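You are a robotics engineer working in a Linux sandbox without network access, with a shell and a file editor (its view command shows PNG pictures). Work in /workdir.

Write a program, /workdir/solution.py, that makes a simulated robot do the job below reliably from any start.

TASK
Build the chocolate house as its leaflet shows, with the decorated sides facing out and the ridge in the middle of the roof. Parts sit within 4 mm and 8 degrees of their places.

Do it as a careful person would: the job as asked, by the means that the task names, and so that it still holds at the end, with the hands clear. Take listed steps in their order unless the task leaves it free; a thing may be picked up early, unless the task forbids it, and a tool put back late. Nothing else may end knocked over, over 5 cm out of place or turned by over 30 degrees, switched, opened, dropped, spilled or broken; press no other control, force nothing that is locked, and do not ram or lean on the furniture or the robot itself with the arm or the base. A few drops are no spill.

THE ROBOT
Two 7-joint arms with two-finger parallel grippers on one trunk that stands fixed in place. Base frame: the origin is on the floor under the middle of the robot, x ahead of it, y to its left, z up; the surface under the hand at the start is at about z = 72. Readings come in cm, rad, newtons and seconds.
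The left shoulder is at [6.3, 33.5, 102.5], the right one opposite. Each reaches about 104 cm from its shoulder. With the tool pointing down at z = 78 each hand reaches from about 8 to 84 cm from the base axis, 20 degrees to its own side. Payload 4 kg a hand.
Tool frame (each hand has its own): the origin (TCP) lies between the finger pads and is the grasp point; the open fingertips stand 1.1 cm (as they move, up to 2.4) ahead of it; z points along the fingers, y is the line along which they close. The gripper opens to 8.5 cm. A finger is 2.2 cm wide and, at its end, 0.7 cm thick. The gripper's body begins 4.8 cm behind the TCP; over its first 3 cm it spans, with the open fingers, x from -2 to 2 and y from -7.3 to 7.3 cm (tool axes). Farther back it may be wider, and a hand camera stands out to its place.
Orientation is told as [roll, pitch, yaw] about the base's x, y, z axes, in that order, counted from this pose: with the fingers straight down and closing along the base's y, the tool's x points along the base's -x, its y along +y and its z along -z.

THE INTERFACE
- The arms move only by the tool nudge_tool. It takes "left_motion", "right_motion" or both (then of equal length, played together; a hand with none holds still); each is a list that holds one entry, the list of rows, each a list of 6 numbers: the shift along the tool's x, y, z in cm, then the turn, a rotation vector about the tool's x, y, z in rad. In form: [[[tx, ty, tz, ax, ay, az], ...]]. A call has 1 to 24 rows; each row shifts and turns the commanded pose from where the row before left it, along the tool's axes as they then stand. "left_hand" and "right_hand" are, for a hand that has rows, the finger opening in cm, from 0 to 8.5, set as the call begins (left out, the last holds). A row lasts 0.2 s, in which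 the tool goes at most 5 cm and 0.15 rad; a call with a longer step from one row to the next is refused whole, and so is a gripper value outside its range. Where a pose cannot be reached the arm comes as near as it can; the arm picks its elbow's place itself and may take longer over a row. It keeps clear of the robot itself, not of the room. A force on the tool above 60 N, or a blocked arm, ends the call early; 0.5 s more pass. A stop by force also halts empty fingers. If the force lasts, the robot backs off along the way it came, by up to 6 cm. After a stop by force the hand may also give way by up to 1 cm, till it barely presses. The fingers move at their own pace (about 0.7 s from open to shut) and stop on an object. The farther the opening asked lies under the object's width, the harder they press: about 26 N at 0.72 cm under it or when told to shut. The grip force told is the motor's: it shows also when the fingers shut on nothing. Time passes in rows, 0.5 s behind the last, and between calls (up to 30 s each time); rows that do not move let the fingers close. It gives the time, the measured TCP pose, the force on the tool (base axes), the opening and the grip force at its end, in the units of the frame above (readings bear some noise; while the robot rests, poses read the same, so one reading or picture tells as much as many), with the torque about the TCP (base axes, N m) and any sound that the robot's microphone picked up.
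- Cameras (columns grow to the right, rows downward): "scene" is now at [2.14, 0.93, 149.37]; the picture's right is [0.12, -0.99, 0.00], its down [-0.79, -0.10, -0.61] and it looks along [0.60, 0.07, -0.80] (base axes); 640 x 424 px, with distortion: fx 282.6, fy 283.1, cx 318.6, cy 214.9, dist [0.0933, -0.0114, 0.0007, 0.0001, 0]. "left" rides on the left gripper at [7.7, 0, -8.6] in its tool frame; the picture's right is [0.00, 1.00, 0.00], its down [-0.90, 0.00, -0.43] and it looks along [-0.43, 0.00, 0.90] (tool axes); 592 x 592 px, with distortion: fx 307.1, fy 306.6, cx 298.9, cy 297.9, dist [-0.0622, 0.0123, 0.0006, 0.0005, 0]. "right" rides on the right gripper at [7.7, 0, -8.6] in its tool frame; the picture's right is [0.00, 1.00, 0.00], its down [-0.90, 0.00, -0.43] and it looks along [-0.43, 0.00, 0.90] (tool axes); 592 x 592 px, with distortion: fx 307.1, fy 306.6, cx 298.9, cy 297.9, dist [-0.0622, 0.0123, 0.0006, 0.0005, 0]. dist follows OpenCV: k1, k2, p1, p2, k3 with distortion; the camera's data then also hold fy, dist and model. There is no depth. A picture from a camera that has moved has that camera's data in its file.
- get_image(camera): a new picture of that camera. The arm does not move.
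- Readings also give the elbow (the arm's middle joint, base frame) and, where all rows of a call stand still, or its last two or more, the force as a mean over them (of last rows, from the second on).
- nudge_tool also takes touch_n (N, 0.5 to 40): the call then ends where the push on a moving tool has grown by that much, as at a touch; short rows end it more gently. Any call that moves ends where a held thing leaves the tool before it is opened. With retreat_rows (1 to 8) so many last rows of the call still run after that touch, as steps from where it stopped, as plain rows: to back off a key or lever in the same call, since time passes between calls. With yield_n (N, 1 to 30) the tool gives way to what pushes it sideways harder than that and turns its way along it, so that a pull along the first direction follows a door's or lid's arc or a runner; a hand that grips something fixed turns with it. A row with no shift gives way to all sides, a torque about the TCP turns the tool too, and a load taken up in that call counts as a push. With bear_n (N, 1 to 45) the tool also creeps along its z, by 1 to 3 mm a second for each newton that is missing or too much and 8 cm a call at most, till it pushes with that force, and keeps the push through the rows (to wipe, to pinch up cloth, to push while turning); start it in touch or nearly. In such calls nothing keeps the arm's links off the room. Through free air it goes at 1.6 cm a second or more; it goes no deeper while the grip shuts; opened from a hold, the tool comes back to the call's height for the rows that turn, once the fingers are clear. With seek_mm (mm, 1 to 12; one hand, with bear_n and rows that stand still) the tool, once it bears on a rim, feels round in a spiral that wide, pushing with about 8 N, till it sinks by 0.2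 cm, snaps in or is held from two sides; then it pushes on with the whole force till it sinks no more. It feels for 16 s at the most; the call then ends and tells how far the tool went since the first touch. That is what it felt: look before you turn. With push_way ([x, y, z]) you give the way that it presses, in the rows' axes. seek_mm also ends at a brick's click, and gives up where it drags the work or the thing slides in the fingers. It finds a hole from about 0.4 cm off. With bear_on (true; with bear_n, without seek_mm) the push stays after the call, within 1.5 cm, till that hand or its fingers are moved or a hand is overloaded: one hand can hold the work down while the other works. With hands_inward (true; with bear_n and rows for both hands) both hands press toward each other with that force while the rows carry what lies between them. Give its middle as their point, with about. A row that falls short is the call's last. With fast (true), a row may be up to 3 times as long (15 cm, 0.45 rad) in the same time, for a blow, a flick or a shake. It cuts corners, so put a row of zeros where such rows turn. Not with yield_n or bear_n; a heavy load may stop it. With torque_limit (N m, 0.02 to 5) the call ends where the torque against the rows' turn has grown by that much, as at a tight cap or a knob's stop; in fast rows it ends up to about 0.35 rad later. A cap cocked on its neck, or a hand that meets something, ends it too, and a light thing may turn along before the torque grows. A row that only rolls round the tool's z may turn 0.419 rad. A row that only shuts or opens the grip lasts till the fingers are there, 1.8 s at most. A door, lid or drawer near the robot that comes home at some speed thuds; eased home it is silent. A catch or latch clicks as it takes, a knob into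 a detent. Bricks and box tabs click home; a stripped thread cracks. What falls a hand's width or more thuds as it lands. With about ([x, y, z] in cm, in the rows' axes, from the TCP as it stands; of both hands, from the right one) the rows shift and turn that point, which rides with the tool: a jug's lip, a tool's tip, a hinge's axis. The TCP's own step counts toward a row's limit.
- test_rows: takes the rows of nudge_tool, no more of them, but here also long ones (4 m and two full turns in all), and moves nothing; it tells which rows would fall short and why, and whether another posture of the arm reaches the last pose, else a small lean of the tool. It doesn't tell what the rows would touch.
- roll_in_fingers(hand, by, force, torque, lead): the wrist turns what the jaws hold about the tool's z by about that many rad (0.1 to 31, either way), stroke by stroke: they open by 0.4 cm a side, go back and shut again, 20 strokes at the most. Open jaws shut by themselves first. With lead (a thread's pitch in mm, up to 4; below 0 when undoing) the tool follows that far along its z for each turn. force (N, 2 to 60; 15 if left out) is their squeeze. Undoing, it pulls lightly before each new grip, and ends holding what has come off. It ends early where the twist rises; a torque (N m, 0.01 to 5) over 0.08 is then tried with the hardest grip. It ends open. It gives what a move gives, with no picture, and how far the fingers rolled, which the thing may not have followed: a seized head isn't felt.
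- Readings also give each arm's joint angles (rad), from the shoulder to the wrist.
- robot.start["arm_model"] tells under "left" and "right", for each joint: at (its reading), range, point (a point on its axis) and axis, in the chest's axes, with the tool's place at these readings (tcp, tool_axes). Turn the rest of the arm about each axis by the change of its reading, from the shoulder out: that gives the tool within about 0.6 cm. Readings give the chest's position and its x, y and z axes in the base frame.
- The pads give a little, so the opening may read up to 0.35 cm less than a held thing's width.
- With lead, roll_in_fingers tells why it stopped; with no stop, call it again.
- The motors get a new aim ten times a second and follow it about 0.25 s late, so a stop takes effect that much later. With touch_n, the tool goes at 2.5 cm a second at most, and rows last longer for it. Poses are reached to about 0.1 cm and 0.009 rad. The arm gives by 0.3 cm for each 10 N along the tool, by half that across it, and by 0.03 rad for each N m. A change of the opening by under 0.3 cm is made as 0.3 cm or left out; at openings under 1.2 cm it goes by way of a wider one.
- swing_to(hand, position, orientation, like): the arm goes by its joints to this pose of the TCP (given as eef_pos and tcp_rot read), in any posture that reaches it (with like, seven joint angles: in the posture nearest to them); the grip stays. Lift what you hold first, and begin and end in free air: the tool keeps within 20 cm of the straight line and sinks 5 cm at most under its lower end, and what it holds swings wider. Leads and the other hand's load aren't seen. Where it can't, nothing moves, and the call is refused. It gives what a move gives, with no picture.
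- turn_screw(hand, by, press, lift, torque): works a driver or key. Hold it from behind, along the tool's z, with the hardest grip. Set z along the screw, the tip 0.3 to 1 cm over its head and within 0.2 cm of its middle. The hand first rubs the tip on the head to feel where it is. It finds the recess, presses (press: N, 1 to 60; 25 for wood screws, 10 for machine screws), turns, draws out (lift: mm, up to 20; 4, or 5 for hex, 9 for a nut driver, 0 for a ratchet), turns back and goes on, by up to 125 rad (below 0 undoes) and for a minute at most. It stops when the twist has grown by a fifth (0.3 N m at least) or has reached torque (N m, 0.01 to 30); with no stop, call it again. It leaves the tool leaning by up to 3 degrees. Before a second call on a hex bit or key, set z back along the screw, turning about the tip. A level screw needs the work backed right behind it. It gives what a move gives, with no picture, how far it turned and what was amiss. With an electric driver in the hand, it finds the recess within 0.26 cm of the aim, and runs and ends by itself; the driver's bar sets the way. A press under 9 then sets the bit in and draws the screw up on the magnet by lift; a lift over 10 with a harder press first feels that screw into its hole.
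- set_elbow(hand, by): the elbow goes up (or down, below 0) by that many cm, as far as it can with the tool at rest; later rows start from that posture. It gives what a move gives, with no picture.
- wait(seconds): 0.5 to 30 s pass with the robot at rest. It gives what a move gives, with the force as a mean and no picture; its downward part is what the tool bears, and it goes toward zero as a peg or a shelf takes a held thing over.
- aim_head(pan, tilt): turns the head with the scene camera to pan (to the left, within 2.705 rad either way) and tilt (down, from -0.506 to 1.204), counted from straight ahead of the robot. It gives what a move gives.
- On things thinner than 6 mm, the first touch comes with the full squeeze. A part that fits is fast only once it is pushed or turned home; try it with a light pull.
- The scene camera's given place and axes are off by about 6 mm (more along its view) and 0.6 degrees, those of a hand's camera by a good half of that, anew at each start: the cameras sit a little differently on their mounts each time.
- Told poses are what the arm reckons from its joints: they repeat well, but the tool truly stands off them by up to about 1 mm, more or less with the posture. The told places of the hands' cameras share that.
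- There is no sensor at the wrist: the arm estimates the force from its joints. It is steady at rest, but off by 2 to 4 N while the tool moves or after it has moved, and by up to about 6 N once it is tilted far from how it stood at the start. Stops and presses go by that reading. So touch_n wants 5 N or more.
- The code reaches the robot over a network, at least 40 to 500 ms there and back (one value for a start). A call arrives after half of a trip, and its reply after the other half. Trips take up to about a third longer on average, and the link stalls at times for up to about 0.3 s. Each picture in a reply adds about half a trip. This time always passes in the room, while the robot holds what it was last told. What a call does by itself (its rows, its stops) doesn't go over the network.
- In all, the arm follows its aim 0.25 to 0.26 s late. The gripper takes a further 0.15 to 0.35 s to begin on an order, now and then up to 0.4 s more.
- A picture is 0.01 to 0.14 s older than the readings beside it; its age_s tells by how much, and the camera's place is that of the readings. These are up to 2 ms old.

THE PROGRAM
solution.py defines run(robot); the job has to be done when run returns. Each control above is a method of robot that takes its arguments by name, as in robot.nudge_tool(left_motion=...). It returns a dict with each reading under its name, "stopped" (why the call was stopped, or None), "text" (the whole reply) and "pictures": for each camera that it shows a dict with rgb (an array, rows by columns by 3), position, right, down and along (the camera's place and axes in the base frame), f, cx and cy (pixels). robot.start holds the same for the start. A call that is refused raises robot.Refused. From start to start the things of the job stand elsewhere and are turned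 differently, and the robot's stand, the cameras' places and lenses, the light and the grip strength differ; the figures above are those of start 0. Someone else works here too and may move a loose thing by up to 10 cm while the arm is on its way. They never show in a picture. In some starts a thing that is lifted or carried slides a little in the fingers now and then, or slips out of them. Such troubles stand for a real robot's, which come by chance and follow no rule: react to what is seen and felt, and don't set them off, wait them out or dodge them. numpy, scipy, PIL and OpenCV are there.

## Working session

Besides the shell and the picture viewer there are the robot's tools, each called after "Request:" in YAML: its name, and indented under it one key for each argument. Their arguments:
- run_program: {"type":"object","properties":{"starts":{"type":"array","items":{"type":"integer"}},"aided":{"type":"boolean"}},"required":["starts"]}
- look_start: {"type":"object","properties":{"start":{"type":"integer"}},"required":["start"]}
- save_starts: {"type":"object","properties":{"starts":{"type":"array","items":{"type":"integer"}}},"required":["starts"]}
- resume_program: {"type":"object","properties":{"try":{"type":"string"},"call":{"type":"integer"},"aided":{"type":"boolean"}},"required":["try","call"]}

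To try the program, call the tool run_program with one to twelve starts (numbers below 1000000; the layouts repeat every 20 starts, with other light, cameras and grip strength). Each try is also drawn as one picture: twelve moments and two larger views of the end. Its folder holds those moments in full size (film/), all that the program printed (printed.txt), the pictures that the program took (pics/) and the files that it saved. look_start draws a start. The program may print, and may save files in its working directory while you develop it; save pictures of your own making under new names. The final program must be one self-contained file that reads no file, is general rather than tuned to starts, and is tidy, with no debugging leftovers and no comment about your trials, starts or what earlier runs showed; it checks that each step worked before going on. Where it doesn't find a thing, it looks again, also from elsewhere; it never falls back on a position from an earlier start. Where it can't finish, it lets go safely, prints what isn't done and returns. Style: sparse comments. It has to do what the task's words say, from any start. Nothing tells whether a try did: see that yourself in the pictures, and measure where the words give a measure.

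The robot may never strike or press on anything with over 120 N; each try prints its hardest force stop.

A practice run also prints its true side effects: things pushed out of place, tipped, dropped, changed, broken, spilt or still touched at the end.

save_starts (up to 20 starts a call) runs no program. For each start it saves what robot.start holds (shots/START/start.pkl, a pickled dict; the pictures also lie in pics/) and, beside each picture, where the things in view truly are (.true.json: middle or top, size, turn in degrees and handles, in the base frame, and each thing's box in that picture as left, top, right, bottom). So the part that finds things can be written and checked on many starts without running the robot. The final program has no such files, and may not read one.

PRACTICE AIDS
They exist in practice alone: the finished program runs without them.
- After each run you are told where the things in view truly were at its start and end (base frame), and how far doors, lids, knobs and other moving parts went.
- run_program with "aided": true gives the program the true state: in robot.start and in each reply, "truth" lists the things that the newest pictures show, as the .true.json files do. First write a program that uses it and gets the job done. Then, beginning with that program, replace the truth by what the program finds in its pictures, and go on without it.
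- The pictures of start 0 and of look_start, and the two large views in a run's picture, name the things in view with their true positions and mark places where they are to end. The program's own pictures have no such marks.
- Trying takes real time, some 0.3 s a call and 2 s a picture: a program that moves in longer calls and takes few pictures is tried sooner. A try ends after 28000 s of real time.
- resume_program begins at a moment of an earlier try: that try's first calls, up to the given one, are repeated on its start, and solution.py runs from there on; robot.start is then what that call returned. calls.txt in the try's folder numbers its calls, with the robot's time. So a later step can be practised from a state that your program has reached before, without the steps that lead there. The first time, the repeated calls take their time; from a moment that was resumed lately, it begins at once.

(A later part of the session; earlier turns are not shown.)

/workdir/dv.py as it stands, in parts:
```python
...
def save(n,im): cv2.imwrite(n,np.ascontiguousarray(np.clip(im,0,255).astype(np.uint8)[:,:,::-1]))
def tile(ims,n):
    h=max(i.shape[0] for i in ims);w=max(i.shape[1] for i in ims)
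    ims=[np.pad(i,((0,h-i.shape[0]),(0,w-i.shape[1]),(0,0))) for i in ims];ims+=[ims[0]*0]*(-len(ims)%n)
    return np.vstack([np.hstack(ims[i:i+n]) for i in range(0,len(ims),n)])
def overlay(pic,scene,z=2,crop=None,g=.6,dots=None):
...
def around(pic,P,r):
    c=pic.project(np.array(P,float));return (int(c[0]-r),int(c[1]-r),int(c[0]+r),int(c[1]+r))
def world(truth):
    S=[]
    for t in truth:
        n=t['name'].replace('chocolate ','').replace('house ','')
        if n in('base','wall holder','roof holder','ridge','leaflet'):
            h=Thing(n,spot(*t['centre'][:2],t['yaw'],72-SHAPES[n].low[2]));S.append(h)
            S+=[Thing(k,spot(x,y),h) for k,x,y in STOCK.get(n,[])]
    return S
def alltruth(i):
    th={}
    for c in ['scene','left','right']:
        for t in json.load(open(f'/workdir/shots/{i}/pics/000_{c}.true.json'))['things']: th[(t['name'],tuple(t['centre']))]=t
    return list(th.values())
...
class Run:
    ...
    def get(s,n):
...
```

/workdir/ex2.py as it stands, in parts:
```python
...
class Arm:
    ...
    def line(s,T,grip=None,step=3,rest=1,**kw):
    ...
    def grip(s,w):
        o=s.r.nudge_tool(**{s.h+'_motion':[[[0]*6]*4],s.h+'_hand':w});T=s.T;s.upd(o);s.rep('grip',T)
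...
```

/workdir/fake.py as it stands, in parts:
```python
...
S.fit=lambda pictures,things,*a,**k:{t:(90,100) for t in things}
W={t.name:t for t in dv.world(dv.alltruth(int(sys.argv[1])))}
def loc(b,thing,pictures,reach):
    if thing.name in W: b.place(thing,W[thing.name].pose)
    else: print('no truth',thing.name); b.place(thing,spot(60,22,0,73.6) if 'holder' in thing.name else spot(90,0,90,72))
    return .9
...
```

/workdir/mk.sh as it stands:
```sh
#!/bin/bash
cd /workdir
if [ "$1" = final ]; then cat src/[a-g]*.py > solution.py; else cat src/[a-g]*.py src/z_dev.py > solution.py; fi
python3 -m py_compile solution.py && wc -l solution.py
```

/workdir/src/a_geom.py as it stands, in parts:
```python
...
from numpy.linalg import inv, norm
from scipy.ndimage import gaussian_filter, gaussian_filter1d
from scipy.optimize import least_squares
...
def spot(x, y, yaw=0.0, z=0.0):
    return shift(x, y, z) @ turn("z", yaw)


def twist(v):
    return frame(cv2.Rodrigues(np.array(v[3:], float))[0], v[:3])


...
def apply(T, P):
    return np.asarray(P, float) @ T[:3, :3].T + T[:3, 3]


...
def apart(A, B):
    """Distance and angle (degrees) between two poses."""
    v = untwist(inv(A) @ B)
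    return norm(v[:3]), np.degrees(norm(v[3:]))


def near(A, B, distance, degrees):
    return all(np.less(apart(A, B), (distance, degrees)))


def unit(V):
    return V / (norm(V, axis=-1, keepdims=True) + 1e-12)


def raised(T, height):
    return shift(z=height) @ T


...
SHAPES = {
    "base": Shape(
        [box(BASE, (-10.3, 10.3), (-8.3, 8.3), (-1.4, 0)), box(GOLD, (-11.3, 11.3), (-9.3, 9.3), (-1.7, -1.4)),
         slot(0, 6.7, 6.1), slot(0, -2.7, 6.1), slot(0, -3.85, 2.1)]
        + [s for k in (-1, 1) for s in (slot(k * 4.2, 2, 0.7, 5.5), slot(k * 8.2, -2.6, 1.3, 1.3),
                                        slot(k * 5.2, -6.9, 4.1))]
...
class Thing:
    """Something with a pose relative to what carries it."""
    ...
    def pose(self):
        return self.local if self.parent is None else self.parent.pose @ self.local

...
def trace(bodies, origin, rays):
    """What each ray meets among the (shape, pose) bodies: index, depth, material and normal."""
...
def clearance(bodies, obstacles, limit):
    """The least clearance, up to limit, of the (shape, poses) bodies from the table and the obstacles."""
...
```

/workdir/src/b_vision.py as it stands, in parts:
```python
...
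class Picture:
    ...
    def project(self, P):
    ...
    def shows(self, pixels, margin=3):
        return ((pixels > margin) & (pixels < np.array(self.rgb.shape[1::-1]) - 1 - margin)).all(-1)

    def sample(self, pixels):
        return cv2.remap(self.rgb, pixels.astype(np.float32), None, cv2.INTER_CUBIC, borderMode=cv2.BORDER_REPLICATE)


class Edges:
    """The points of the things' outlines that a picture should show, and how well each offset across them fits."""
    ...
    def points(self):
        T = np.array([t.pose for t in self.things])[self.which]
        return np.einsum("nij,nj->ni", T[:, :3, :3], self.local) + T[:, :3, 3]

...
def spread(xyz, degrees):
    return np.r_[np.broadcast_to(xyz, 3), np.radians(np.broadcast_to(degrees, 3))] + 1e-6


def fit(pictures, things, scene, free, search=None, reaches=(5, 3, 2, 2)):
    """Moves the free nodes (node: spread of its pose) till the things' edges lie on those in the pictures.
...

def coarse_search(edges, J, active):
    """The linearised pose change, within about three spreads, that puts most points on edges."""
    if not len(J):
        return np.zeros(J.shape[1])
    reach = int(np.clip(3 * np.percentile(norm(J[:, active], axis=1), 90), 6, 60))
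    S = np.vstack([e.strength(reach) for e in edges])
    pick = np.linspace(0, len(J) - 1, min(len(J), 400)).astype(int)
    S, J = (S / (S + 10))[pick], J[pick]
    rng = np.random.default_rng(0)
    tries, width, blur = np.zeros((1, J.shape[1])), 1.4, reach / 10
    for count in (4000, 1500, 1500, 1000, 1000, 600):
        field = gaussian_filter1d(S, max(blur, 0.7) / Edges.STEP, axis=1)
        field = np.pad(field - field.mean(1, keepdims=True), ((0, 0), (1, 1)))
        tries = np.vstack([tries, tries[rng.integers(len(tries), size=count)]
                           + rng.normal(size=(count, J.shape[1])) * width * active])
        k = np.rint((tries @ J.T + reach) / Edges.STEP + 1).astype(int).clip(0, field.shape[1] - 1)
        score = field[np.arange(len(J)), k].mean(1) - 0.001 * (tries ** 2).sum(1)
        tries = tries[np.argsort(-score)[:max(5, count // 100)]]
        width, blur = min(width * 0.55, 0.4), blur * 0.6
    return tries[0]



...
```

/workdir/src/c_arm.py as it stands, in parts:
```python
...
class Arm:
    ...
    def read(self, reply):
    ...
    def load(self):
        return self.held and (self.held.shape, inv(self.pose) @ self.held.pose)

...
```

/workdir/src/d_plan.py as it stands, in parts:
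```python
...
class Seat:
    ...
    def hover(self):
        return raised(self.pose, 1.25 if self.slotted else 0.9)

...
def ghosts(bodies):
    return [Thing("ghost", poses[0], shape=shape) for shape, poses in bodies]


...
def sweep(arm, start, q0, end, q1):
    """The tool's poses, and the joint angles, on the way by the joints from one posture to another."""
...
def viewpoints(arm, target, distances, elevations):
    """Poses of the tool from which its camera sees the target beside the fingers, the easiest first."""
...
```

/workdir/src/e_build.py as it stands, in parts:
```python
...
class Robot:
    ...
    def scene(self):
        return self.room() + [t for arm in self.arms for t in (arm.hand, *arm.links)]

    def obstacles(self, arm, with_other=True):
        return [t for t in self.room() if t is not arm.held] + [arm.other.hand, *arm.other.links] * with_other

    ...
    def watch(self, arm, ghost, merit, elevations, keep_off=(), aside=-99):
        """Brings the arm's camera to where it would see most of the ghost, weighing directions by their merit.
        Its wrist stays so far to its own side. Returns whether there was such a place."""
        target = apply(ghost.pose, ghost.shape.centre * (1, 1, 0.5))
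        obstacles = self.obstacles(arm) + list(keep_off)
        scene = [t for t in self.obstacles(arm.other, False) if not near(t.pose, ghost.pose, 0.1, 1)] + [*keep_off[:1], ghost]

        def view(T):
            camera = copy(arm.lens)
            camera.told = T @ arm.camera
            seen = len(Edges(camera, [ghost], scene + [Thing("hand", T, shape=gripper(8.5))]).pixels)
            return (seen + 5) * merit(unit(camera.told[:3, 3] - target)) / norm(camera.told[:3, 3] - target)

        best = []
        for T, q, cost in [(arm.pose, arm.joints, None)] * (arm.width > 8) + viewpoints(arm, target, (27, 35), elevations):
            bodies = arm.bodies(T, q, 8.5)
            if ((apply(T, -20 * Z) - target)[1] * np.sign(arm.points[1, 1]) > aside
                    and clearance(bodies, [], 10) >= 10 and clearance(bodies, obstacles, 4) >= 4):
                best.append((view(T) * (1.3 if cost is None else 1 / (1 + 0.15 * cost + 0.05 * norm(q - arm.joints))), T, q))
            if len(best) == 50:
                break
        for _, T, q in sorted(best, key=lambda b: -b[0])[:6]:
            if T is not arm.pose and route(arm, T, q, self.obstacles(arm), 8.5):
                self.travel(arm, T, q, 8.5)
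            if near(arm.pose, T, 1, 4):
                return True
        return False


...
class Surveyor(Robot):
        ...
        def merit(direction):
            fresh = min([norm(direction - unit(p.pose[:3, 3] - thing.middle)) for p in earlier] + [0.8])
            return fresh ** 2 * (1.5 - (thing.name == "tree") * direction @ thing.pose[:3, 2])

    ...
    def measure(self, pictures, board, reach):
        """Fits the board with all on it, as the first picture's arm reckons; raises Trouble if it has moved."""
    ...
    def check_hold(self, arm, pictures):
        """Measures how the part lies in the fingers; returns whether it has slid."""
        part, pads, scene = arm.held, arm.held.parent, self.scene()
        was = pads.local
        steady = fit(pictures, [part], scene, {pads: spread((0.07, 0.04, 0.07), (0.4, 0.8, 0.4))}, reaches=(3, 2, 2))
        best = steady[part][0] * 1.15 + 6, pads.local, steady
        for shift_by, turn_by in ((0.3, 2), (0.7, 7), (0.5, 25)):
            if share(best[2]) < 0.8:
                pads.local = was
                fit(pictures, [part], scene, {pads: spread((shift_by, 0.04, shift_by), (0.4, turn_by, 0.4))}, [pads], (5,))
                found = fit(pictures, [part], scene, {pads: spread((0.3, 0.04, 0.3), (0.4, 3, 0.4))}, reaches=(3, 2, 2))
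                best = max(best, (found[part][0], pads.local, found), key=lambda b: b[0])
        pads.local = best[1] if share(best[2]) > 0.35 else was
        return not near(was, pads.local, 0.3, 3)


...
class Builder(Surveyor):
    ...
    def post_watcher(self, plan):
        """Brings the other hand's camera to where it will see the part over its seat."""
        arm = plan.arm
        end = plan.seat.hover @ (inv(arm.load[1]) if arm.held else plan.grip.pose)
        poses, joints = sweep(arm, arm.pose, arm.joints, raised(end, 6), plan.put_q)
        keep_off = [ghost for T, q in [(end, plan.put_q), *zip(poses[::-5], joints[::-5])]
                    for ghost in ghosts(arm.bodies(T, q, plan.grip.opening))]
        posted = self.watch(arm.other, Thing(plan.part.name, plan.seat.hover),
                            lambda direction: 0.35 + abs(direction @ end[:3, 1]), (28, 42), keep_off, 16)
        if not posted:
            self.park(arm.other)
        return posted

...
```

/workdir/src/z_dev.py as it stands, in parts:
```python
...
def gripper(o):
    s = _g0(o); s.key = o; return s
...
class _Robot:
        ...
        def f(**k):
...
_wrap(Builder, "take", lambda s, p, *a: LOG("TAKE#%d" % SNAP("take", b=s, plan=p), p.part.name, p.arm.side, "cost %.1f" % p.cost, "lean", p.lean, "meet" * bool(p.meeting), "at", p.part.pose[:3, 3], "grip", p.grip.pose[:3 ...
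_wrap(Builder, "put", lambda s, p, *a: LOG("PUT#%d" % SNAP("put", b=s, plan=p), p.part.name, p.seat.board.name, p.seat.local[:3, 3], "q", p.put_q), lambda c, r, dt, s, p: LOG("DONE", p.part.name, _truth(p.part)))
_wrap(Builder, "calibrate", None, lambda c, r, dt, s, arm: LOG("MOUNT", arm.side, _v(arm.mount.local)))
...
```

View /workdir/v/a.png

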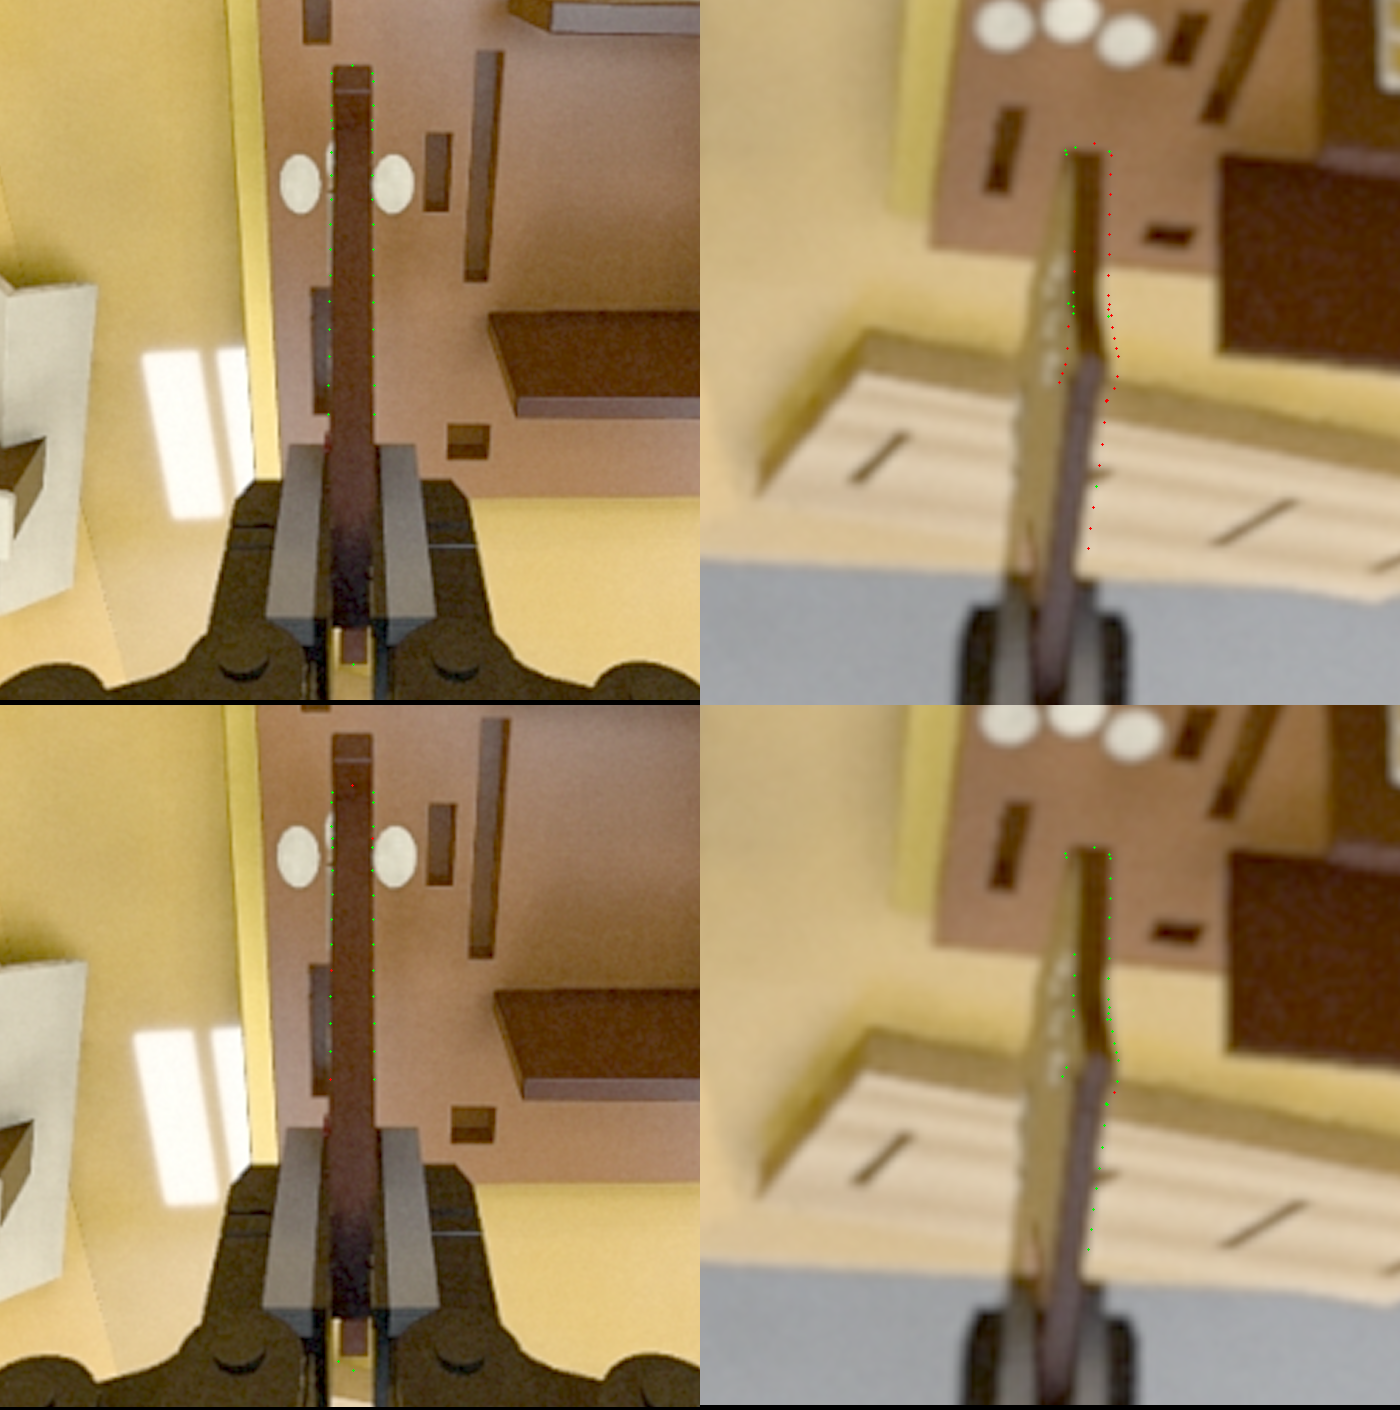

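```bash
cd /workdir && python3 - <<'E'
s=open('src/e_build.py').read()
old=s[s.index("        def view(T):"):s.index("        for _, T, q in sorted(best")]
new='''        def worth(T, q, cost):
            way = apply(T, arm.camera[:3, 3]) - target
            return merit(unit(way)) / norm(way) / (1 + 0.15 * cost + 0.05 * norm(q - arm.joints))

        def seen(T):
            camera = copy(arm.lens)
            camera.told = T @ arm.camera
            return 5 + len(Edges(camera, [ghost], scene + [Thing("hand", T, shape=gripper(8.5))]).pixels)

        def free(T, q, _):
            bodies = arm.bodies(T, q, 8.5)
            return ((apply(T, -20 * Z) - target)[1] * np.sign(arm.points[1, 1]) > aside
                    and clearance(bodies, [], 10) >= 10 and clearance(bodies, obstacles, 4) >= 4)

        views = sorted(viewpoints(arm, target, (27, 35), elevations), key=lambda view: -worth(*view))
        views = [(arm.pose, arm.joints, -1)] * (arm.width > 8) + views
        best = [(seen(T) * worth(T, q, cost), T, q) for T, q, cost in islice((v for v in views if free(*v)), 60)]
'''
s=s.replace(old,new)
s=s.replace("lambda direction: 0.35 + abs(direction @ end[:3, 1]), (28, 42), keep_off, 16)","lambda direction: 0.1 + min(0.7, abs(direction @ end[:3, 1])), (28, 42), keep_off, 14)")
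open('src/e_build.py','w').write(s)
s=open('src/z_dev.py').read()
s=s.replace('''p.seat.local[:3, 3], "q", p.put_q)''','''p.seat.local[:3, 3], "q", p.put_q, "FACE %.2f" % abs(unit(apply(p.arm.other.pose, p.arm.other.camera[:3, 3]) - p.seat.hover[:3, 3]) @ (p.seat.hover @ inv(p.arm.load[1]))[:3, 1]))''')
open('src/z_dev.py','w').write(s)
s=open('fake.py').read()
s=s.replace("W={t.name:t for t in dv.world(dv.alltruth(int(sys.argv[1])))}","I=int(sys.argv[1]);W={t.name:t for j in (I%20,I%20+20) for t in dv.world(dv.alltruth(j))}")
s=s.replace("spot(60,22,0,73.6) if 'holder'","spot(50,-30,-90,73.6) if 'holder'").replace("spot(90,0,90,72)","spot(88,25,90,72)")
open('fake.py','w').write(s)
E
cat > fk.sh <<'E'
#!/bin/bash
export OMP_NUM_THREADS=1 OPENBLAS_NUM_THREADS=1
cd /workdir
echo "$@" | tr ' ' '\n' | xargs -P2 -I{} sh -c 'o=$(python3 fake.py {} 2>&1 | grep -v -E "swing|no truth" | tail -3); echo "{} $(grep -o "FACE.*" /tmp/fake/{}/log.txt | cut -c7- | tr "\n" " ") F$(grep -c "watch.*False" /tmp/fake/{}/log.txt) $o"'
E
chmod +x fk.sh; ./mk.sh; ./fk.sh 0 1 4 7 9 15 16 19
```

```text
1676 solution.py
1 .73 .83 .59 .24 .87 .95 .79 .72 .35 .51 .53 .59  F0 DEV built 12 calls 334 pics 110 sim 0s real 28s cpu 28s
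0 .68 .69 .60 .73 .87 .98 .70 .87 .32 .32 .55 .71  F0 DEV built 12 calls 322 pics 110 sim 0s real 28s cpu 28s
7 .72 .84 .57 .19 .87 .98 .48 .47 .39 .47 .78 .62  F0 DEV built 12 calls 341 pics 110 sim 0s real 31s cpu 31s
4 .52 .67 .69 .71 .38 .55 .87 .70 .72 .56 .59 .74  F0 DEV built 12 calls 324 pics 110 sim 0s real 35s cpu 35s
9 .84 .84 .48 .21 .85 .89 .75 .88 .48 .35 .43 .66  F0 DEV built 12 calls 324 pics 110 sim 0s real 29s cpu 29s
15 .52 .66 .71 .71 .19 .54 .79 .66 .71 .80 .23 .24  F4 DEV built 12 calls 350 pics 110 sim 0s real 35s cpu 35s
19 .87 .87 .61 .28 .87 .96 .49 .55 .31 .28 .69 .57  F0 DEV built 12 calls 346 pics 110 sim 0s real 31s cpu 31s
16 .86 .86 .54 .35 .84 .97 .56 .42 .45 .16 .63 .86  F5 DEV built 12 calls 357 pics 110 sim 0s real 45s cpu 45s
```

```bash
cd /workdir && cat > g13.py <<'E'
from dv import *
r=Run('008_start7');k=r.get(166);b,plan=k['b'],k['plan'];arm=plan.arm;w=arm.other
end=plan.seat.hover@plan.grip.pose
T0=plan.part.pose@plan.grip.pose
poses,joints=sweep(arm,raised(T0,12),plan.pick_q,raised(end,6),plan.put_q)
keep=[g for T,q in [(end,plan.put_q),*zip(poses[::-5],joints[::-5])] for g in ghosts(arm.bodies(T,q,plan.grip.opening))]
ghost=Thing('gable',plan.seat.hover);target=apply(ghost.pose,ghost.shape.centre*(1,1,.5))
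obs=b.obstacles(w,False)
out=[]
for T,q,c in viewpoints(w,target,(27,35),(15,28,42,55)):
    d=unit(apply(T,w.camera[:3,3])-target);f=d@end[:3,1]
    if abs(f)<.4: continue
    B=w.bodies(T,q,8.5)
    out.append((round(c,1),round(f,2),d.round(2).tolist(),T[:3,3].round().tolist(),'aside %.0f'%(apply(T,-20*Z)-target)[1],'tab %.0f'%clearance(B,[],10),'obs %.1f'%clearance(B,obs,4),'arm %.1f'%clearance(B,keep,4),q.round(1).tolist()))
for o in [o for o in out if float(o[4][6:])>5][:28]: print(*o)
E
python3 g13.py
```

```text
0.2 0.41 [0.44, 0.37, 0.82] [52.0, -2.0, 94.0] aside 8 tab 10 obs 4.0 arm -2.8 [0.4, 0.8, -0.1, 1.0, -0.3, 1.5, -1.1]
0.4 -0.55 [-0.54, 0.2, 0.82] [39.0, -2.0, 101.0] aside 6 tab 10 obs 4.0 arm 0.5 [0.8, 0.2, -0.1, 1.8, 0.3, 0.8, 2.3]
0.4 0.41 [0.44, 0.37, 0.82] [55.0, 1.0, 101.0] aside 11 tab 10 obs 4.0 arm -0.7 [0.4, 0.9, -0.1, 0.7, -0.3, 1.7, -1.2]
0.5 0.54 [0.57, 0.48, 0.67] [55.0, 0.0, 93.0] aside 13 tab 10 obs 4.0 arm -0.9 [0.3, 1.0, -0.1, 0.8, -0.4, 1.6, -1.0]
0.5 -0.41 [-0.37, 0.64, 0.67] [44.0, 2.0, 93.0] aside 18 tab 10 obs 4.0 arm -1.3 [0.4, 0.3, -0.1, 2.1, -1.1, 0.3, -1.6]
0.6 0.41 [0.44, 0.37, 0.82] [52.0, 5.0, 91.0] aside 21 tab 10 obs 4.0 arm -1.3 [0.1, 0.8, -0.1, 1.4, -0.6, 1.2, 0.8]
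0.6 0.41 [0.44, 0.37, 0.82] [55.0, 8.0, 98.0] aside 24 tab 10 obs 4.0 arm 0.8 [0.1, 0.8, -0.1, 1.2, -0.5, 1.5, 0.7]
0.6 0.52 [0.54, 0.2, 0.82] [55.0, 3.0, 91.0] aside 17 tab 10 obs 4.0 arm -0.9 [0.2, 1.0, -0.1, 0.9, -0.4, 1.6, 0.9]
0.6 -0.41 [-0.37, 0.64, 0.67] [41.0, 7.0, 98.0] aside 23 tab 10 obs 4.0 arm 3.0 [0.3, 0.1, -0.1, 2.2, -0.8, 0.5, -1.8]
0.7 -0.46 [-0.44, 0.37, 0.82] [44.0, 5.0, 91.0] aside 21 tab 10 obs 4.0 arm -1.0 [-0.3, 0.5, -0.9, 2.2, 0.0, 0.1, 1.9]
0.9 -0.6 [-0.57, 0.48, 0.67] [37.0, 4.0, 98.0] aside 17 tab 10 obs 4.0 arm 3.3 [0.6, 0.0, -0.2, 2.3, 0.3, 0.2, 2.8]
1.0 0.54 [0.57, 0.48, 0.67] [54.0, 7.0, 89.0] aside 25 tab 10 obs 4.0 arm 0.5 [0.0, 1.0, -0.1, 1.2, -0.7, 1.4, 0.9]
1.0 -0.41 [-0.37, 0.64, 0.67] [46.0, 8.0, 88.0] aside 29 tab 10 obs 4.0 arm 0.4 [-0.7, 1.0, -1.1, 2.1, 0.1, 0.1, 2.6]
1.0 0.54 [0.57, 0.48, 0.67] [59.0, 10.0, 94.0] aside 29 tab 10 obs 3.7 arm 4.0 [-0.0, 1.0, -0.2, 0.9, -0.6, 1.7, 0.8]
1.0 -0.71 [-0.7, 0.25, 0.67] [34.0, -0.0, 98.0] aside 9 tab 10 obs 4.0 arm 4.0 [1.0, 0.2, -0.2, 2.1, 0.9, 0.6, 1.6]
1.1 -0.41 [-0.37, 0.64, 0.67] [43.0, 13.0, 94.0] aside 34 tab 10 obs 4.0 arm 3.8 [-0.9, 0.8, -1.3, 2.2, -0.1, 0.3, 2.7]
1.2 -0.6 [-0.57, 0.48, 0.67] [41.0, 0.0, 93.0] aside 13 tab 10 obs 4.0 arm -0.1 [1.0, 0.3, 0.3, 2.2, -0.6, 0.1, -2.6]
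1.2 -0.46 [-0.44, 0.37, 0.82] [40.0, 8.0, 98.0] aside 24 tab 10 obs 4.0 arm 0.8 [0.2, 0.1, -0.2, 2.2, -1.0, 0.5, 2.8]
1.2 -0.57 [-0.57, 0.0, 0.82] [38.0, -0.0, 91.0] aside 10 tab 10 obs 4.0 arm 0.9 [0.9, 0.3, -0.2, 2.3, 1.6, 0.4, -0.8]
1.3 -0.57 [-0.57, 0.0, 0.82] [34.0, -0.0, 98.0] aside 10 tab 10 obs 4.0 arm 3.5 [1.0, 0.1, -0.2, 2.2, 1.0, 0.6, -0.4]
1.4 -0.55 [-0.54, 0.2, 0.82] [36.0, 4.0, 98.0] aside 18 tab 10 obs 4.0 arm 2.1 [0.6, 0.0, -0.1, 2.3, 0.1, 0.1, 1.1]
1.4 -0.55 [-0.54, 0.2, 0.82] [41.0, 3.0, 91.0] aside 17 tab 10 obs 4.0 arm -0.6 [0.7, 0.3, -0.0, 2.3, 0.1, -0.1, 1.2]
1.4 -0.46 [-0.44, 0.37, 0.82] [40.0, 1.0, 101.0] aside 11 tab 10 obs 4.0 arm -0.4 [0.5, 0.2, -0.4, 1.8, 0.2, 0.7, 2.9]
1.5 0.43 [0.48, 0.84, 0.26] [55.0, 7.0, 87.0] aside 28 tab 10 obs 2.8 arm 4.0 [-0.0, 1.1, -0.1, 1.1, -0.8, 1.6, -0.8]
1.6 0.64 [0.68, 0.57, 0.47] [56.0, 8.0, 85.0] aside 28 tab 8 obs 0.4 arm 3.7 [-0.0, 1.2, -0.2, 0.9, -0.7, 1.6, 0.8]
1.7 0.43 [0.48, 0.84, 0.26] [59.0, 14.0, 89.0] aside 35 tab 10 obs 2.4 arm 4.0 [-0.1, 1.2, -0.2, 0.8, -0.7, 1.7, -0.9]
1.9 0.52 [0.54, 0.2, 0.82] [59.0, 4.0, 98.0] aside 18 tab 10 obs 4.0 arm 1.2 [0.2, 1.1, -0.2, 0.4, -0.4, 1.9, 0.8]
2.0 -0.49 [-0.44, 0.76, 0.47] [45.0, 10.0, 85.0] aside 33 tab 8 obs 1.8 arm 3.7 [-0.3, 0.9, -0.2, 2.3, 1.5, -0.9, 1.4]
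```

```bash
cd /workdir && python3 - <<'E'
s=open('src/a_geom.py').read()
s=s.replace("from scipy.ndimage","from scipy.linalg import eigh\nfrom scipy.ndimage")
open('src/a_geom.py','w').write(s)
s=open('src/b_vision.py').read()
s=s.replace('''def coarse_search(''','''def agreement(pictures, part, scene):
    """How well the pictures bear out the part's pose, from 0 to 1. Half of it is the share of its edge points found,
    half the share of those that tell about the motion that is borne out least."""
    rows, found = [], []
    for picture in pictures:
        edges = Edges(picture, [part], scene)
        P = edges.points()
        slope = np.stack([((picture.project(P + 0.01 * a) - edges.pixels) * edges.normal).sum(1) for a in (X, Y, Z)], 1)
        allowed = np.clip(8 * norm(slope, axis=1), 1, 2)
        rows.append(10 * np.c_[slope, np.cross(P - part.middle, slope) / 3] / allowed[:, None])
        offset, strength = edges.measure(3)
        found.append((abs(offset) < allowed) & (strength > 3))
    J, found = np.vstack(rows), np.concatenate(found)
    weakest = eigh((J.T * found) @ J + 1.2 * np.eye(6), J.T @ J + 2 * np.eye(6), eigvals_only=True)[0]
    return ((found.sum() + 5) / (len(found) + 10) + weakest) / 2


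def refit(pictures, part, node, scene, close, wide):
    """Fits the part by moving the node that carries it: within the close spread, unless a search within one of the
    wide ones agrees clearly better. Returns the agreement."""
    slacks = {p.slack: spread(0.07, 0) for p in pictures[1:]}
    start, results = {n: n.local for n in (node, *slacks)}, []
    for reach in (None, *wide):
        if reach is not None:
            fit(pictures, [part], scene, {node: reach}, [node], (5,))
        fit(pictures, [part], scene, {node: close if reach is None else np.maximum(close, reach / 3), **slacks}, None, (3, 2, 2))
        agrees = agreement(pictures, part, scene)
        results.append((agrees - 0.08 * (reach is not None), agrees, node.local))
        for n in start:
            n.local = start[n]
        if agrees > 0.78:
            break
    _, agrees, node.local = max(results, key=lambda r: r[0])
    return agrees


def coarse_search(''')
open('src/b_vision.py','w').write(s)
s=open('src/e_build.py').read()
old=s[s.index("        part, pads, scene = arm.held"):s.index("        return not near(was, pads.local, 0.3, 3)")]
s=s.replace(old,'''        pads = arm.held.parent
        was = pads.local
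        close, *wide = (spread((by, 0.05, by), (0.4, degrees, 0.4)) for by, degrees in ((0.07, 0.8), (0.3, 2), (0.7, 7), (0.5, 25)))
        self.agrees = refit(pictures, arm.held, pads, self.scene(), close, wide)
        if self.agrees < 0.35:
            pads.local = was
''')
s=s.replace("viewpoints(arm, target, (27, 35), elevations)","viewpoints(arm, target, (27, 34, 41), elevations)").replace("(28, 42), keep_off, 14)","(25, 36, 47), keep_off, 14)")
open('src/e_build.py','w').write(s)
E
cat > b1.py <<'E'
# benchmark of check_hold on logged pictures
from dv import *
import sys
rng=np.random.default_rng(1)
for name in sys.argv[1:]:
    r=Run(name);holds=[n for n,(t,_) in r.snaps.items() if t=='hold'];last=None;cnt=0;out=[]
    for n in holds:
        k=r.get(n);b,arm,pics=k['b'],k['arm'],k['pictures'];part=arm.held;pads=part.parent
        key=(len(b.built),);cnt=cnt+1 if key==last else 0;last=key
        if cnt>1: continue
        tr=[x for p in pics for x in r.truth.get(p.idx,[]) if x['name'].endswith(part.name)]
        if not tr: continue
        c=min(tr,key=lambda x:norm(x['centre']-part.middle))['centre']
        was=pads.local;e0=part.middle-c;t=time.time();slid=b.check_hold(arm,pics);a=b.agrees;e1=part.middle-c;good=pads.local;G=part.pose
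        res=[]
        for j in range(3):
            v=rng.normal(size=2);v=v/norm(v)*rng.uniform(.3,1.3)
            pads.local=good@twist([v[0],0,v[1],0,np.radians(rng.normal()*5),0]);b.check_hold(arm,pics)
            d,ang=apart(G,part.pose);res.append('%.2f/%.0f(%.2f)'%(d,ang,b.agrees) if d>.2 or ang>3 else '.')
        print(name[-2:],n,part.name,'a %.2f'%a,'err %.2f>%.2f'%(norm(e0),norm(e1)),'SLID'*slid,*res,flush=True)
E
export OMP_NUM_THREADS=1 OPENBLAS_NUM_THREADS=1
(python3 b1.py 007_start1 007_start3 008_start4 008_start5 008_start6 > /tmp/b1a.txt 2>&1 &  python3 b1.py 008_start7 008_start8 008_start9 008_start10 008_start11 > /tmp/b1b.txt 2>&1; wait); cat /tmp/b1a.txt /tmp/b1b.txt > /tmp/b1.txt; wc -l /tmp/b1.txt; awk '{for(i=1;i<=NF;i++) if($i=="a"){s[$3]+=$(i+1);n[$3]++; if(!($3 in m)||$(i+1)<m[$3])m[$3]=$(i+1)}} END{for(k in s) print k,s[k]/n[k],m[k]}' /tmp/b1.txt; grep -E "SLID|/|>0\.[3-9]|>0.2[5-9]" /tmp/b1.txt
```

```text
236 /tmp/b1.txt
ridge 0.7855 0.44
gable 0.6965 0.46
fence 0.806944 0.60
tree 0.75925 0.62
wall 0.70325 0.50
roof 0.76175 0.57
door 0.701 0.31
t1 178 gable a 0.81 err 0.10>0.08  0.45/4(0.65) 0.71/3(0.78) .
t1 183 gable a 0.62 err 0.14>0.16  0.32/0(0.62) 0.45/1(0.57) 0.73/3(0.59)
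t1 235 door a 0.74 err 0.09>0.24  0.65/4(0.59) 0.68/5(0.56) .
t1 246 door a 0.65 err 0.20>0.21  0.59/2(0.63) 0.44/0(0.68) 0.52/2(0.67)
t1 272 roof slab a 0.78 err 0.34>0.10 SLID . . .
t1 329 ridge a 0.74 err 0.09>0.05  . . 0.09/5(0.67)
t1 374 tree a 0.80 err 0.19>0.18  . 0.52/1(0.73) .
t1 385 tree a 0.72 err 0.27>0.20  2.18/1(0.53) 1.23/1(0.48) 0.56/5(0.71)
t3 142 gable a 0.75 err 0.06>0.07  . 0.36/1(0.65) .
t3 178 gable a 0.66 err 0.12>0.13  . . 0.32/1(0.63)
t3 204 door a 0.63 err 0.11>0.11  0.80/1(0.51) 0.32/5(0.44) .
t3 215 door a 0.31 err 0.09>0.09  0.95/8(0.33) 0.63/14(0.51) 1.15/2(0.41)
t3 365 tree a 0.81 err 0.09>0.07 SLID . . .
t3 372 tree a 0.69 err 0.12>0.08  . 2.33/36(0.39) .
t3 398 fence a 0.81 err 0.07>0.08  . . 0.44/3(0.62)
t3 403 fence a 0.80 err 0.12>0.14  0.21/8(0.65) . .
t3 423 fence a 0.79 err 0.08>0.08  . 0.22/4(0.57) .
t4 85 wall a 0.53 err 0.26>0.19  0.36/4(0.63) . 0.52/2(0.48)
t4 236 door a 0.76 err 0.14>0.15  . 1.50/8(0.33) .
t4 247 door a 0.73 err 0.14>0.20 SLID 1.03/1(0.63) 0.70/5(0.71) .
t4 388 tree a 0.72 err 0.05>0.05  . . 0.65/1(0.51)
t4 418 tree a 0.79 err 0.17>0.13  . 0.30/4(0.72) .
t4 448 fence a 0.90 err 0.15>0.13  0.39/2(0.42) . .
t4 467 fence a 0.78 err 0.15>0.19  0.11/10(0.74) 0.11/10(0.71) 0.16/9(0.72)
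t4 478 fence a 0.82 err 0.22>0.20  . 1.72/3(0.54) .
t5 117 wall a 0.67 err 0.12>0.30 SLID 0.82/0(0.51) 0.33/1(0.56) .
t5 143 gable a 0.73 err 0.07>0.07  0.26/1(0.73) 0.27/2(0.73) 0.26/1(0.73)
t5 148 gable a 0.69 err 0.05>0.05  . . 0.29/0(0.56)
t5 198 door a 0.76 err 0.14>0.22 SLID . 1.51/10(0.44) 0.94/8(0.57)
t5 209 door a 0.72 err 0.14>0.14  0.39/4(0.66) 0.64/5(0.63) 1.07/2(0.55)
t5 395 fence a 0.86 err 0.15>0.11  1.41/37(0.53) 1.12/1(0.27) .
t5 426 fence a 0.67 err 0.06>0.07  . . 0.51/13(0.63)
t6 117 wall a 0.54 err 0.23>0.27  . . 0.25/0(0.63)
t6 154 gable a 0.55 err 0.04>0.08  . 0.64/3(0.57) .
t6 211 door a 0.69 err 0.14>0.16  . 1.43/1(0.51) .
t6 222 door a 0.70 err 0.08>0.16  0.99/0(0.60) 0.64/3(0.64) 0.02/4(0.65)
t6 349 tree a 0.76 err 0.58>0.12 SLID . 0.54/4(0.63) .
t6 412 fence a 0.81 err 0.08>0.09  . 0.34/4(0.55) 0.23/6(0.63)
t6 423 fence a 0.77 err 0.19>0.09  . 0.14/12(0.70) 0.30/0(0.84)
t6 449 fence a 0.88 err 0.55>0.20 SLID . . .
t6 460 fence a 0.76 err 0.26>0.25  . . .
t7 84 wall a 0.50 err 0.36>0.32  0.20/0(0.46) 0.58/1(0.41) .
t7 178 gable a 0.77 err 0.13>0.16  0.79/1(0.82) 1.43/1(0.55) 1.02/7(0.83)
t7 185 gable a 0.64 err 0.92>0.87  0.50/0(0.61) 0.62/1(0.53) 0.70/8(0.49)
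t7 260 door a 0.80 err 0.15>0.25 SLID . . .
t7 271 door a 0.78 err 0.08>0.30 SLID 0.68/3(0.54) 0.35/1(0.66) .
t7 406 ridge a 0.51 err 0.15>0.14  0.12/5(0.59) . 0.11/5(0.56)
t7 464 tree a 0.69 err 0.11>0.12  1.19/2(0.30) 1.23/1(0.30) .
t8 105 wall a 0.63 err 0.14>0.25  . . .
t8 116 wall a 0.57 err 0.29>0.29  1.14/1(0.48) . .
t8 222 door a 0.80 err 0.11>0.25 SLID . . 1.41/7(0.56)
t8 233 door a 0.74 err 0.05>0.34 SLID 1.01/11(0.51) 0.68/8(0.64) .
t8 367 tree a 0.62 err 0.07>0.04  0.48/5(0.58) . .
t8 398 tree a 0.71 err 0.05>0.02  . 0.57/7(0.55) .
t8 494 fence a 0.88 err 0.05>0.08  2.06/7(0.68) . 0.08/7(0.59)
t9 116 wall a 0.59 err 0.08>0.12  . . 0.39/0(0.46)
t9 147 gable a 0.66 err 0.03>0.06  . 0.76/1(0.60) 0.45/5(0.67)
t9 246 roof slab a 0.65 err 0.09>0.09  . 0.37/0(0.57) .
t9 325 tree a 0.76 err 0.13>0.16  . 2.03/4(0.55) .
t9 355 tree a 0.72 err 0.07>0.12  . 0.26/2(0.60) .
t9 396 fence a 0.84 err 0.13>0.11  . 1.21/6(0.26) .
t9 420 fence a 0.66 err 0.18>0.19  . . 0.15/10(0.70)
10 212 door a 0.71 err 0.10>0.10  0.42/3(0.70) . .
10 223 door a 0.63 err 0.08>0.10  . 0.70/5(0.61) 0.07/4(0.67)
10 392 fence a 0.83 err 0.06>0.02  . . 1.20/3(0.43)
10 397 fence a 0.89 err 0.11>0.08  . 1.61/5(0.59) .
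10 434 fence a 0.79 err 0.12>0.11  0.15/10(0.55) . .
11 197 gable a 0.72 err 0.11>0.11  . 0.20/1(0.72) 0.26/1(0.72)
11 238 door a 0.68 err 0.08>0.18  . 1.01/1(0.55) 1.24/2(0.58)
11 319 ridge a 0.97 err 0.08>0.17  0.20/0(0.77) 0.20/0(0.77) .
11 380 tree a 0.68 err 0.11>0.11  0.86/5(0.57) 0.22/2(0.79) .
11 417 fence a 0.78 err 0.11>0.07  1.28/4(0.34) . .
```

```bash
cd /workdir && cat > g14.py <<'E'
from dv import *
import sys
ims=[]
for a in sys.argv[3:]:
    name,n=a.split(':');r=Run(name);k=r.get(int(n));t=k['arm'].held;sc=k['b'].scene()
    for p in k['pictures']:
        P=apply(t.pose,t.shape.centre)
        crop=around(p,P,float(sys.argv[1])*p.focal[0]/norm(P-p.pose[:3,3]))
        z=int(sys.argv[2])/(crop[2]-crop[0])
        ims.append(overlay(p,None,z,crop,.55));ims.append(overlay(p,sc,z,crop,.55,Edges(p,[t],sc)))
save('v/a.png',tile(ims,4))
E
python3 g14.py 4.5 420 008_start8:222 008_start8:233 007_start3:215 008_start5:198
```

```text
(no output)
```

View /workdir/v/a.png

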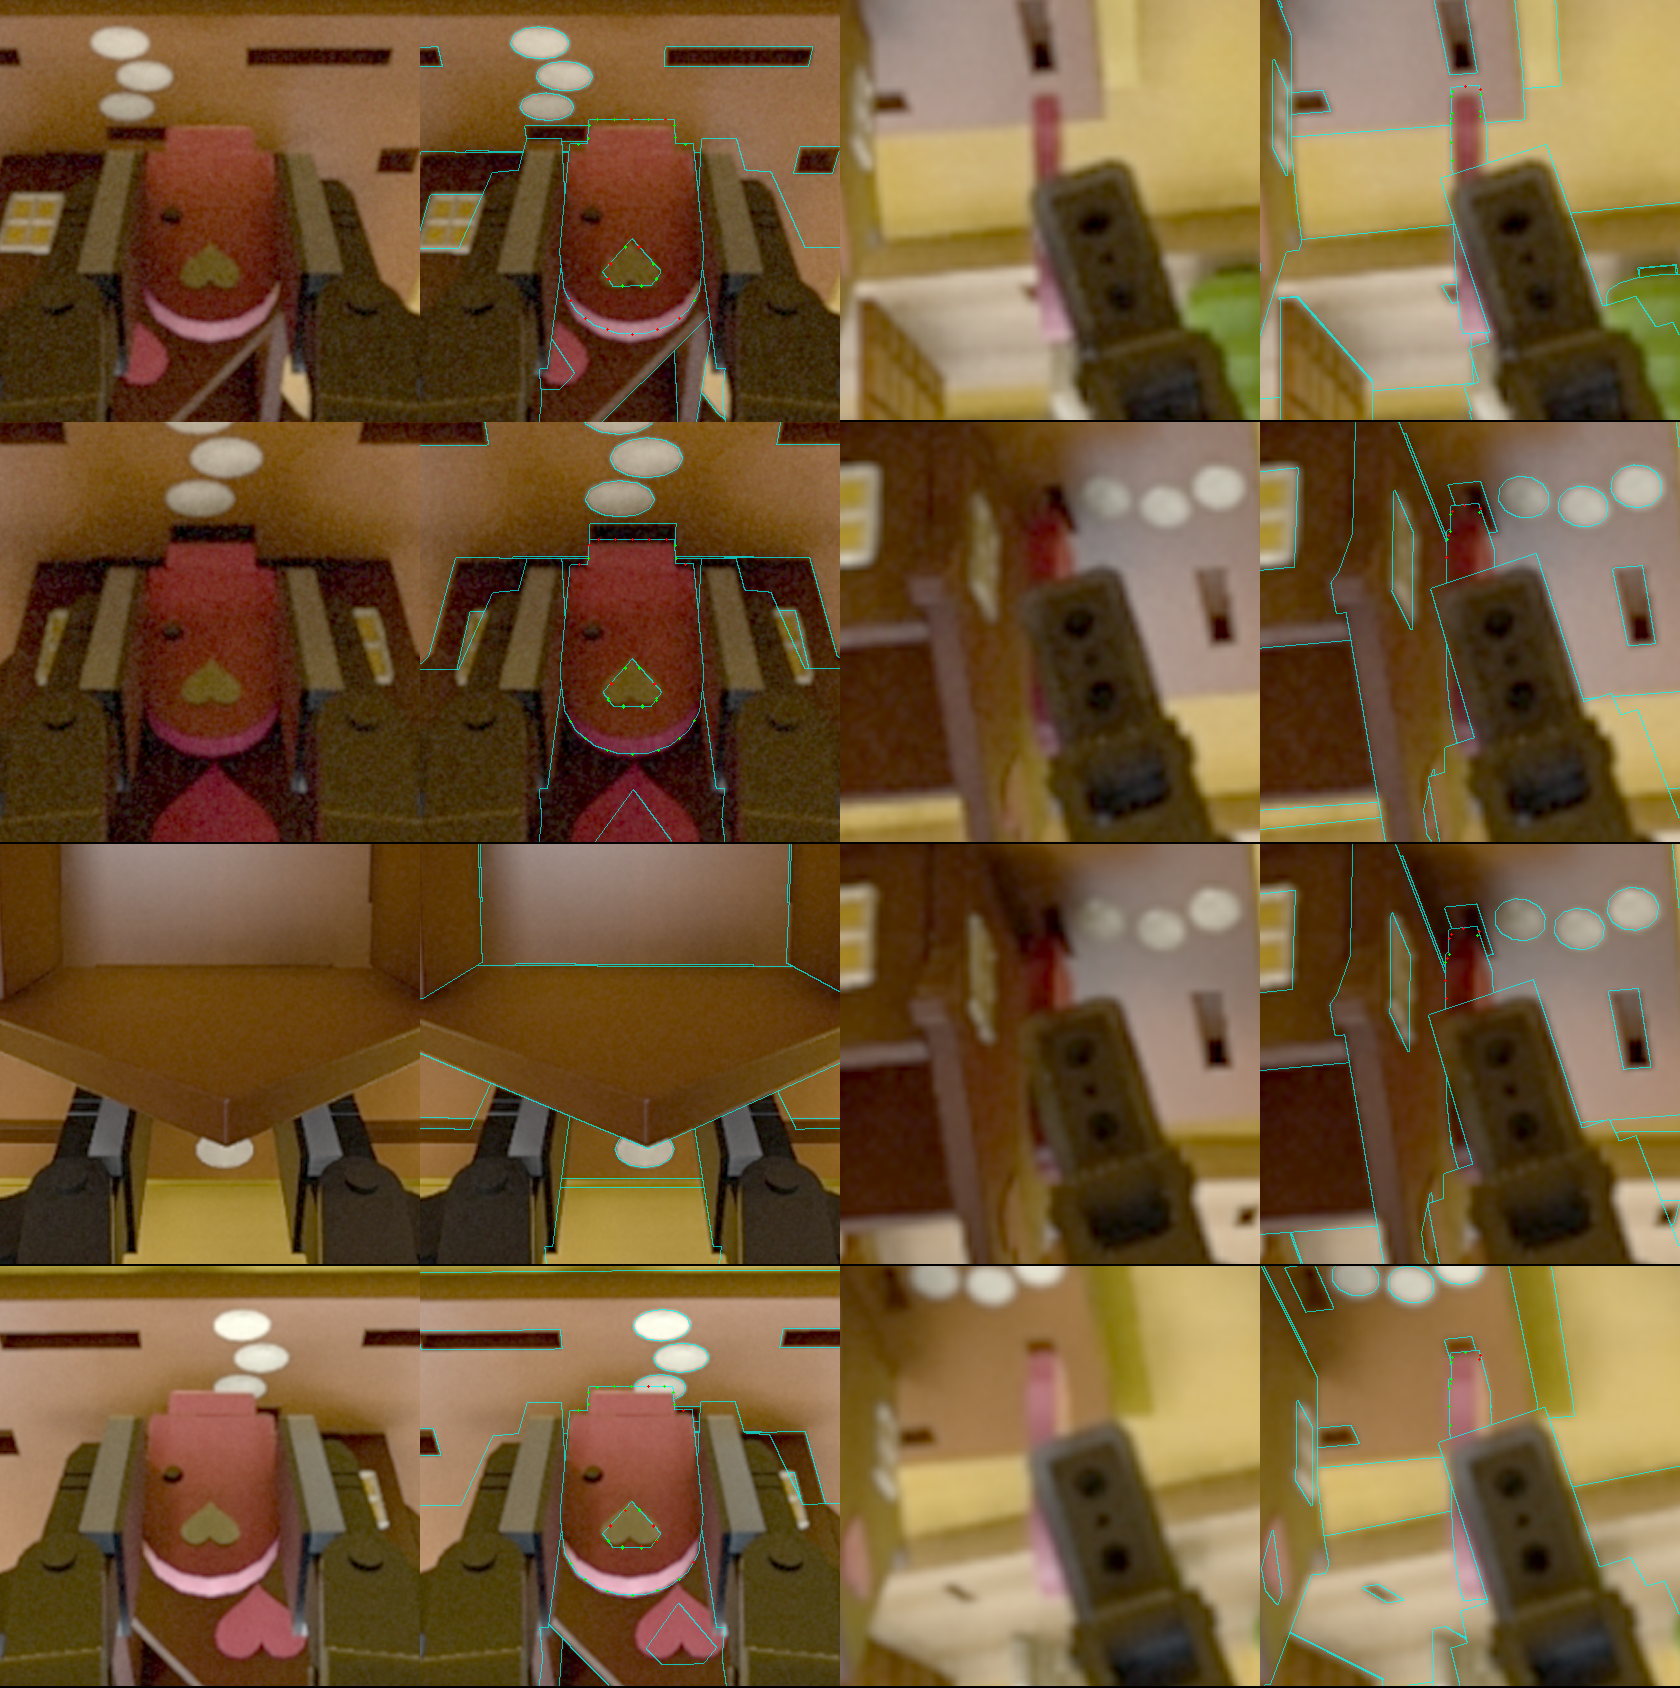

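```bash
cd /workdir && cat > g15.py <<'E'
from dv import *
acc={};PX=50
def add(t,p,sc,tag):
    if t.name in('tree','ridge'):return
    sh=t.shape;eye=apply(inv(t.pose),p.pose[:3,3]);side=np.sign(eye[1]);d=eye-sh.centre
    if abs(unit(d)[1])<.5 or norm(d)>36:return
    xs=np.arange(-6.6,6.6,1/PX) if sh.high[0]>4 else np.arange(-3.6,3.6,1/PX);zs=np.arange(sh.high[2]+.5,-1.3,-1/PX)
    U,V=np.meshgrid(xs,zs);P=apply(t.pose,np.stack([U,U*0+.3*side,V],-1));px=p.project(P)
    S=P[::5,::5].reshape(-1,3);e=p.pose[:3,3]
    dep=trace([(o.shape,o.pose) for o in sc if o is not t],e,unit(S-e))[1]
    ok=cv2.resize((dep>norm(S-e,axis=1)-.05).reshape(P[::5,::5].shape[:2]).astype(np.uint8),U.shape[::-1],interpolation=0)*p.shows(px)
    w=ok*(1/norm(d))**3
    a=acc.setdefault((t.name,int(side),tag),[0,0,0,xs,zs]);a[0]=a[0]+p.sample(px)*w[...,None];a[1]=a[1]+w;a[2]+=1
for name in '007_start3 008_start5 008_start8 008_start9 008_start10 008_start11 008_start6'.split():
    r=Run(name);seen=set()
    for n,(tag,_) in r.snaps.items():
        if tag!='hold':continue
        k=r.get(n);b=k['b'];key=len(b.built)
        if key in seen:continue
        seen.add(key);sc=b.scene()
        for p in k['pictures']:
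            add(k['arm'].held,p,sc,'held')
            for t in b.built.values(): add(t,p,sc,'set')
pickle.dump(acc,open('/tmp/acc.pkl','wb'))
E
cat > g16.py <<'E'
from dv import *
import sys
acc=pickle.load(open('/tmp/acc.pkl','rb'));ims=[]
for key in sorted(acc):
    if key[0] not in sys.argv[1:]:continue
    s,w,n,xs,zs=acc[key];im=np.ascontiguousarray((np.clip(s/(w[...,None]+1e-12),0,255)/255)**.6*255);sh=SHAPES[key[0]]
    for P in sh.points:
        if P[1]*key[1]>.1: cv2.circle(im,(int((P[0]-xs[0])*50),int((zs[0]-P[2])*50)),1,(0,255,255),-1)
    for z in range(0,10): cv2.line(im,(0,int((zs[0]-z)*50)),(10,int((zs[0]-z)*50)),(255,0,0),1)
    for x in range(-6,7): cv2.line(im,(int((x-xs[0])*50),0),(int((x-xs[0])*50),8),(255,0,0),1)
    cv2.putText(im,'%s %d %s %d'%(*key,n),(12,22),0,.5,(255,255,255));ims.append(im)
save('v/a.png',tile(ims,3 if ims[0].shape[1]>500 else 4))
E
python3 g15.py && python3 g16.py gable wall
```

```text
(no output)
```

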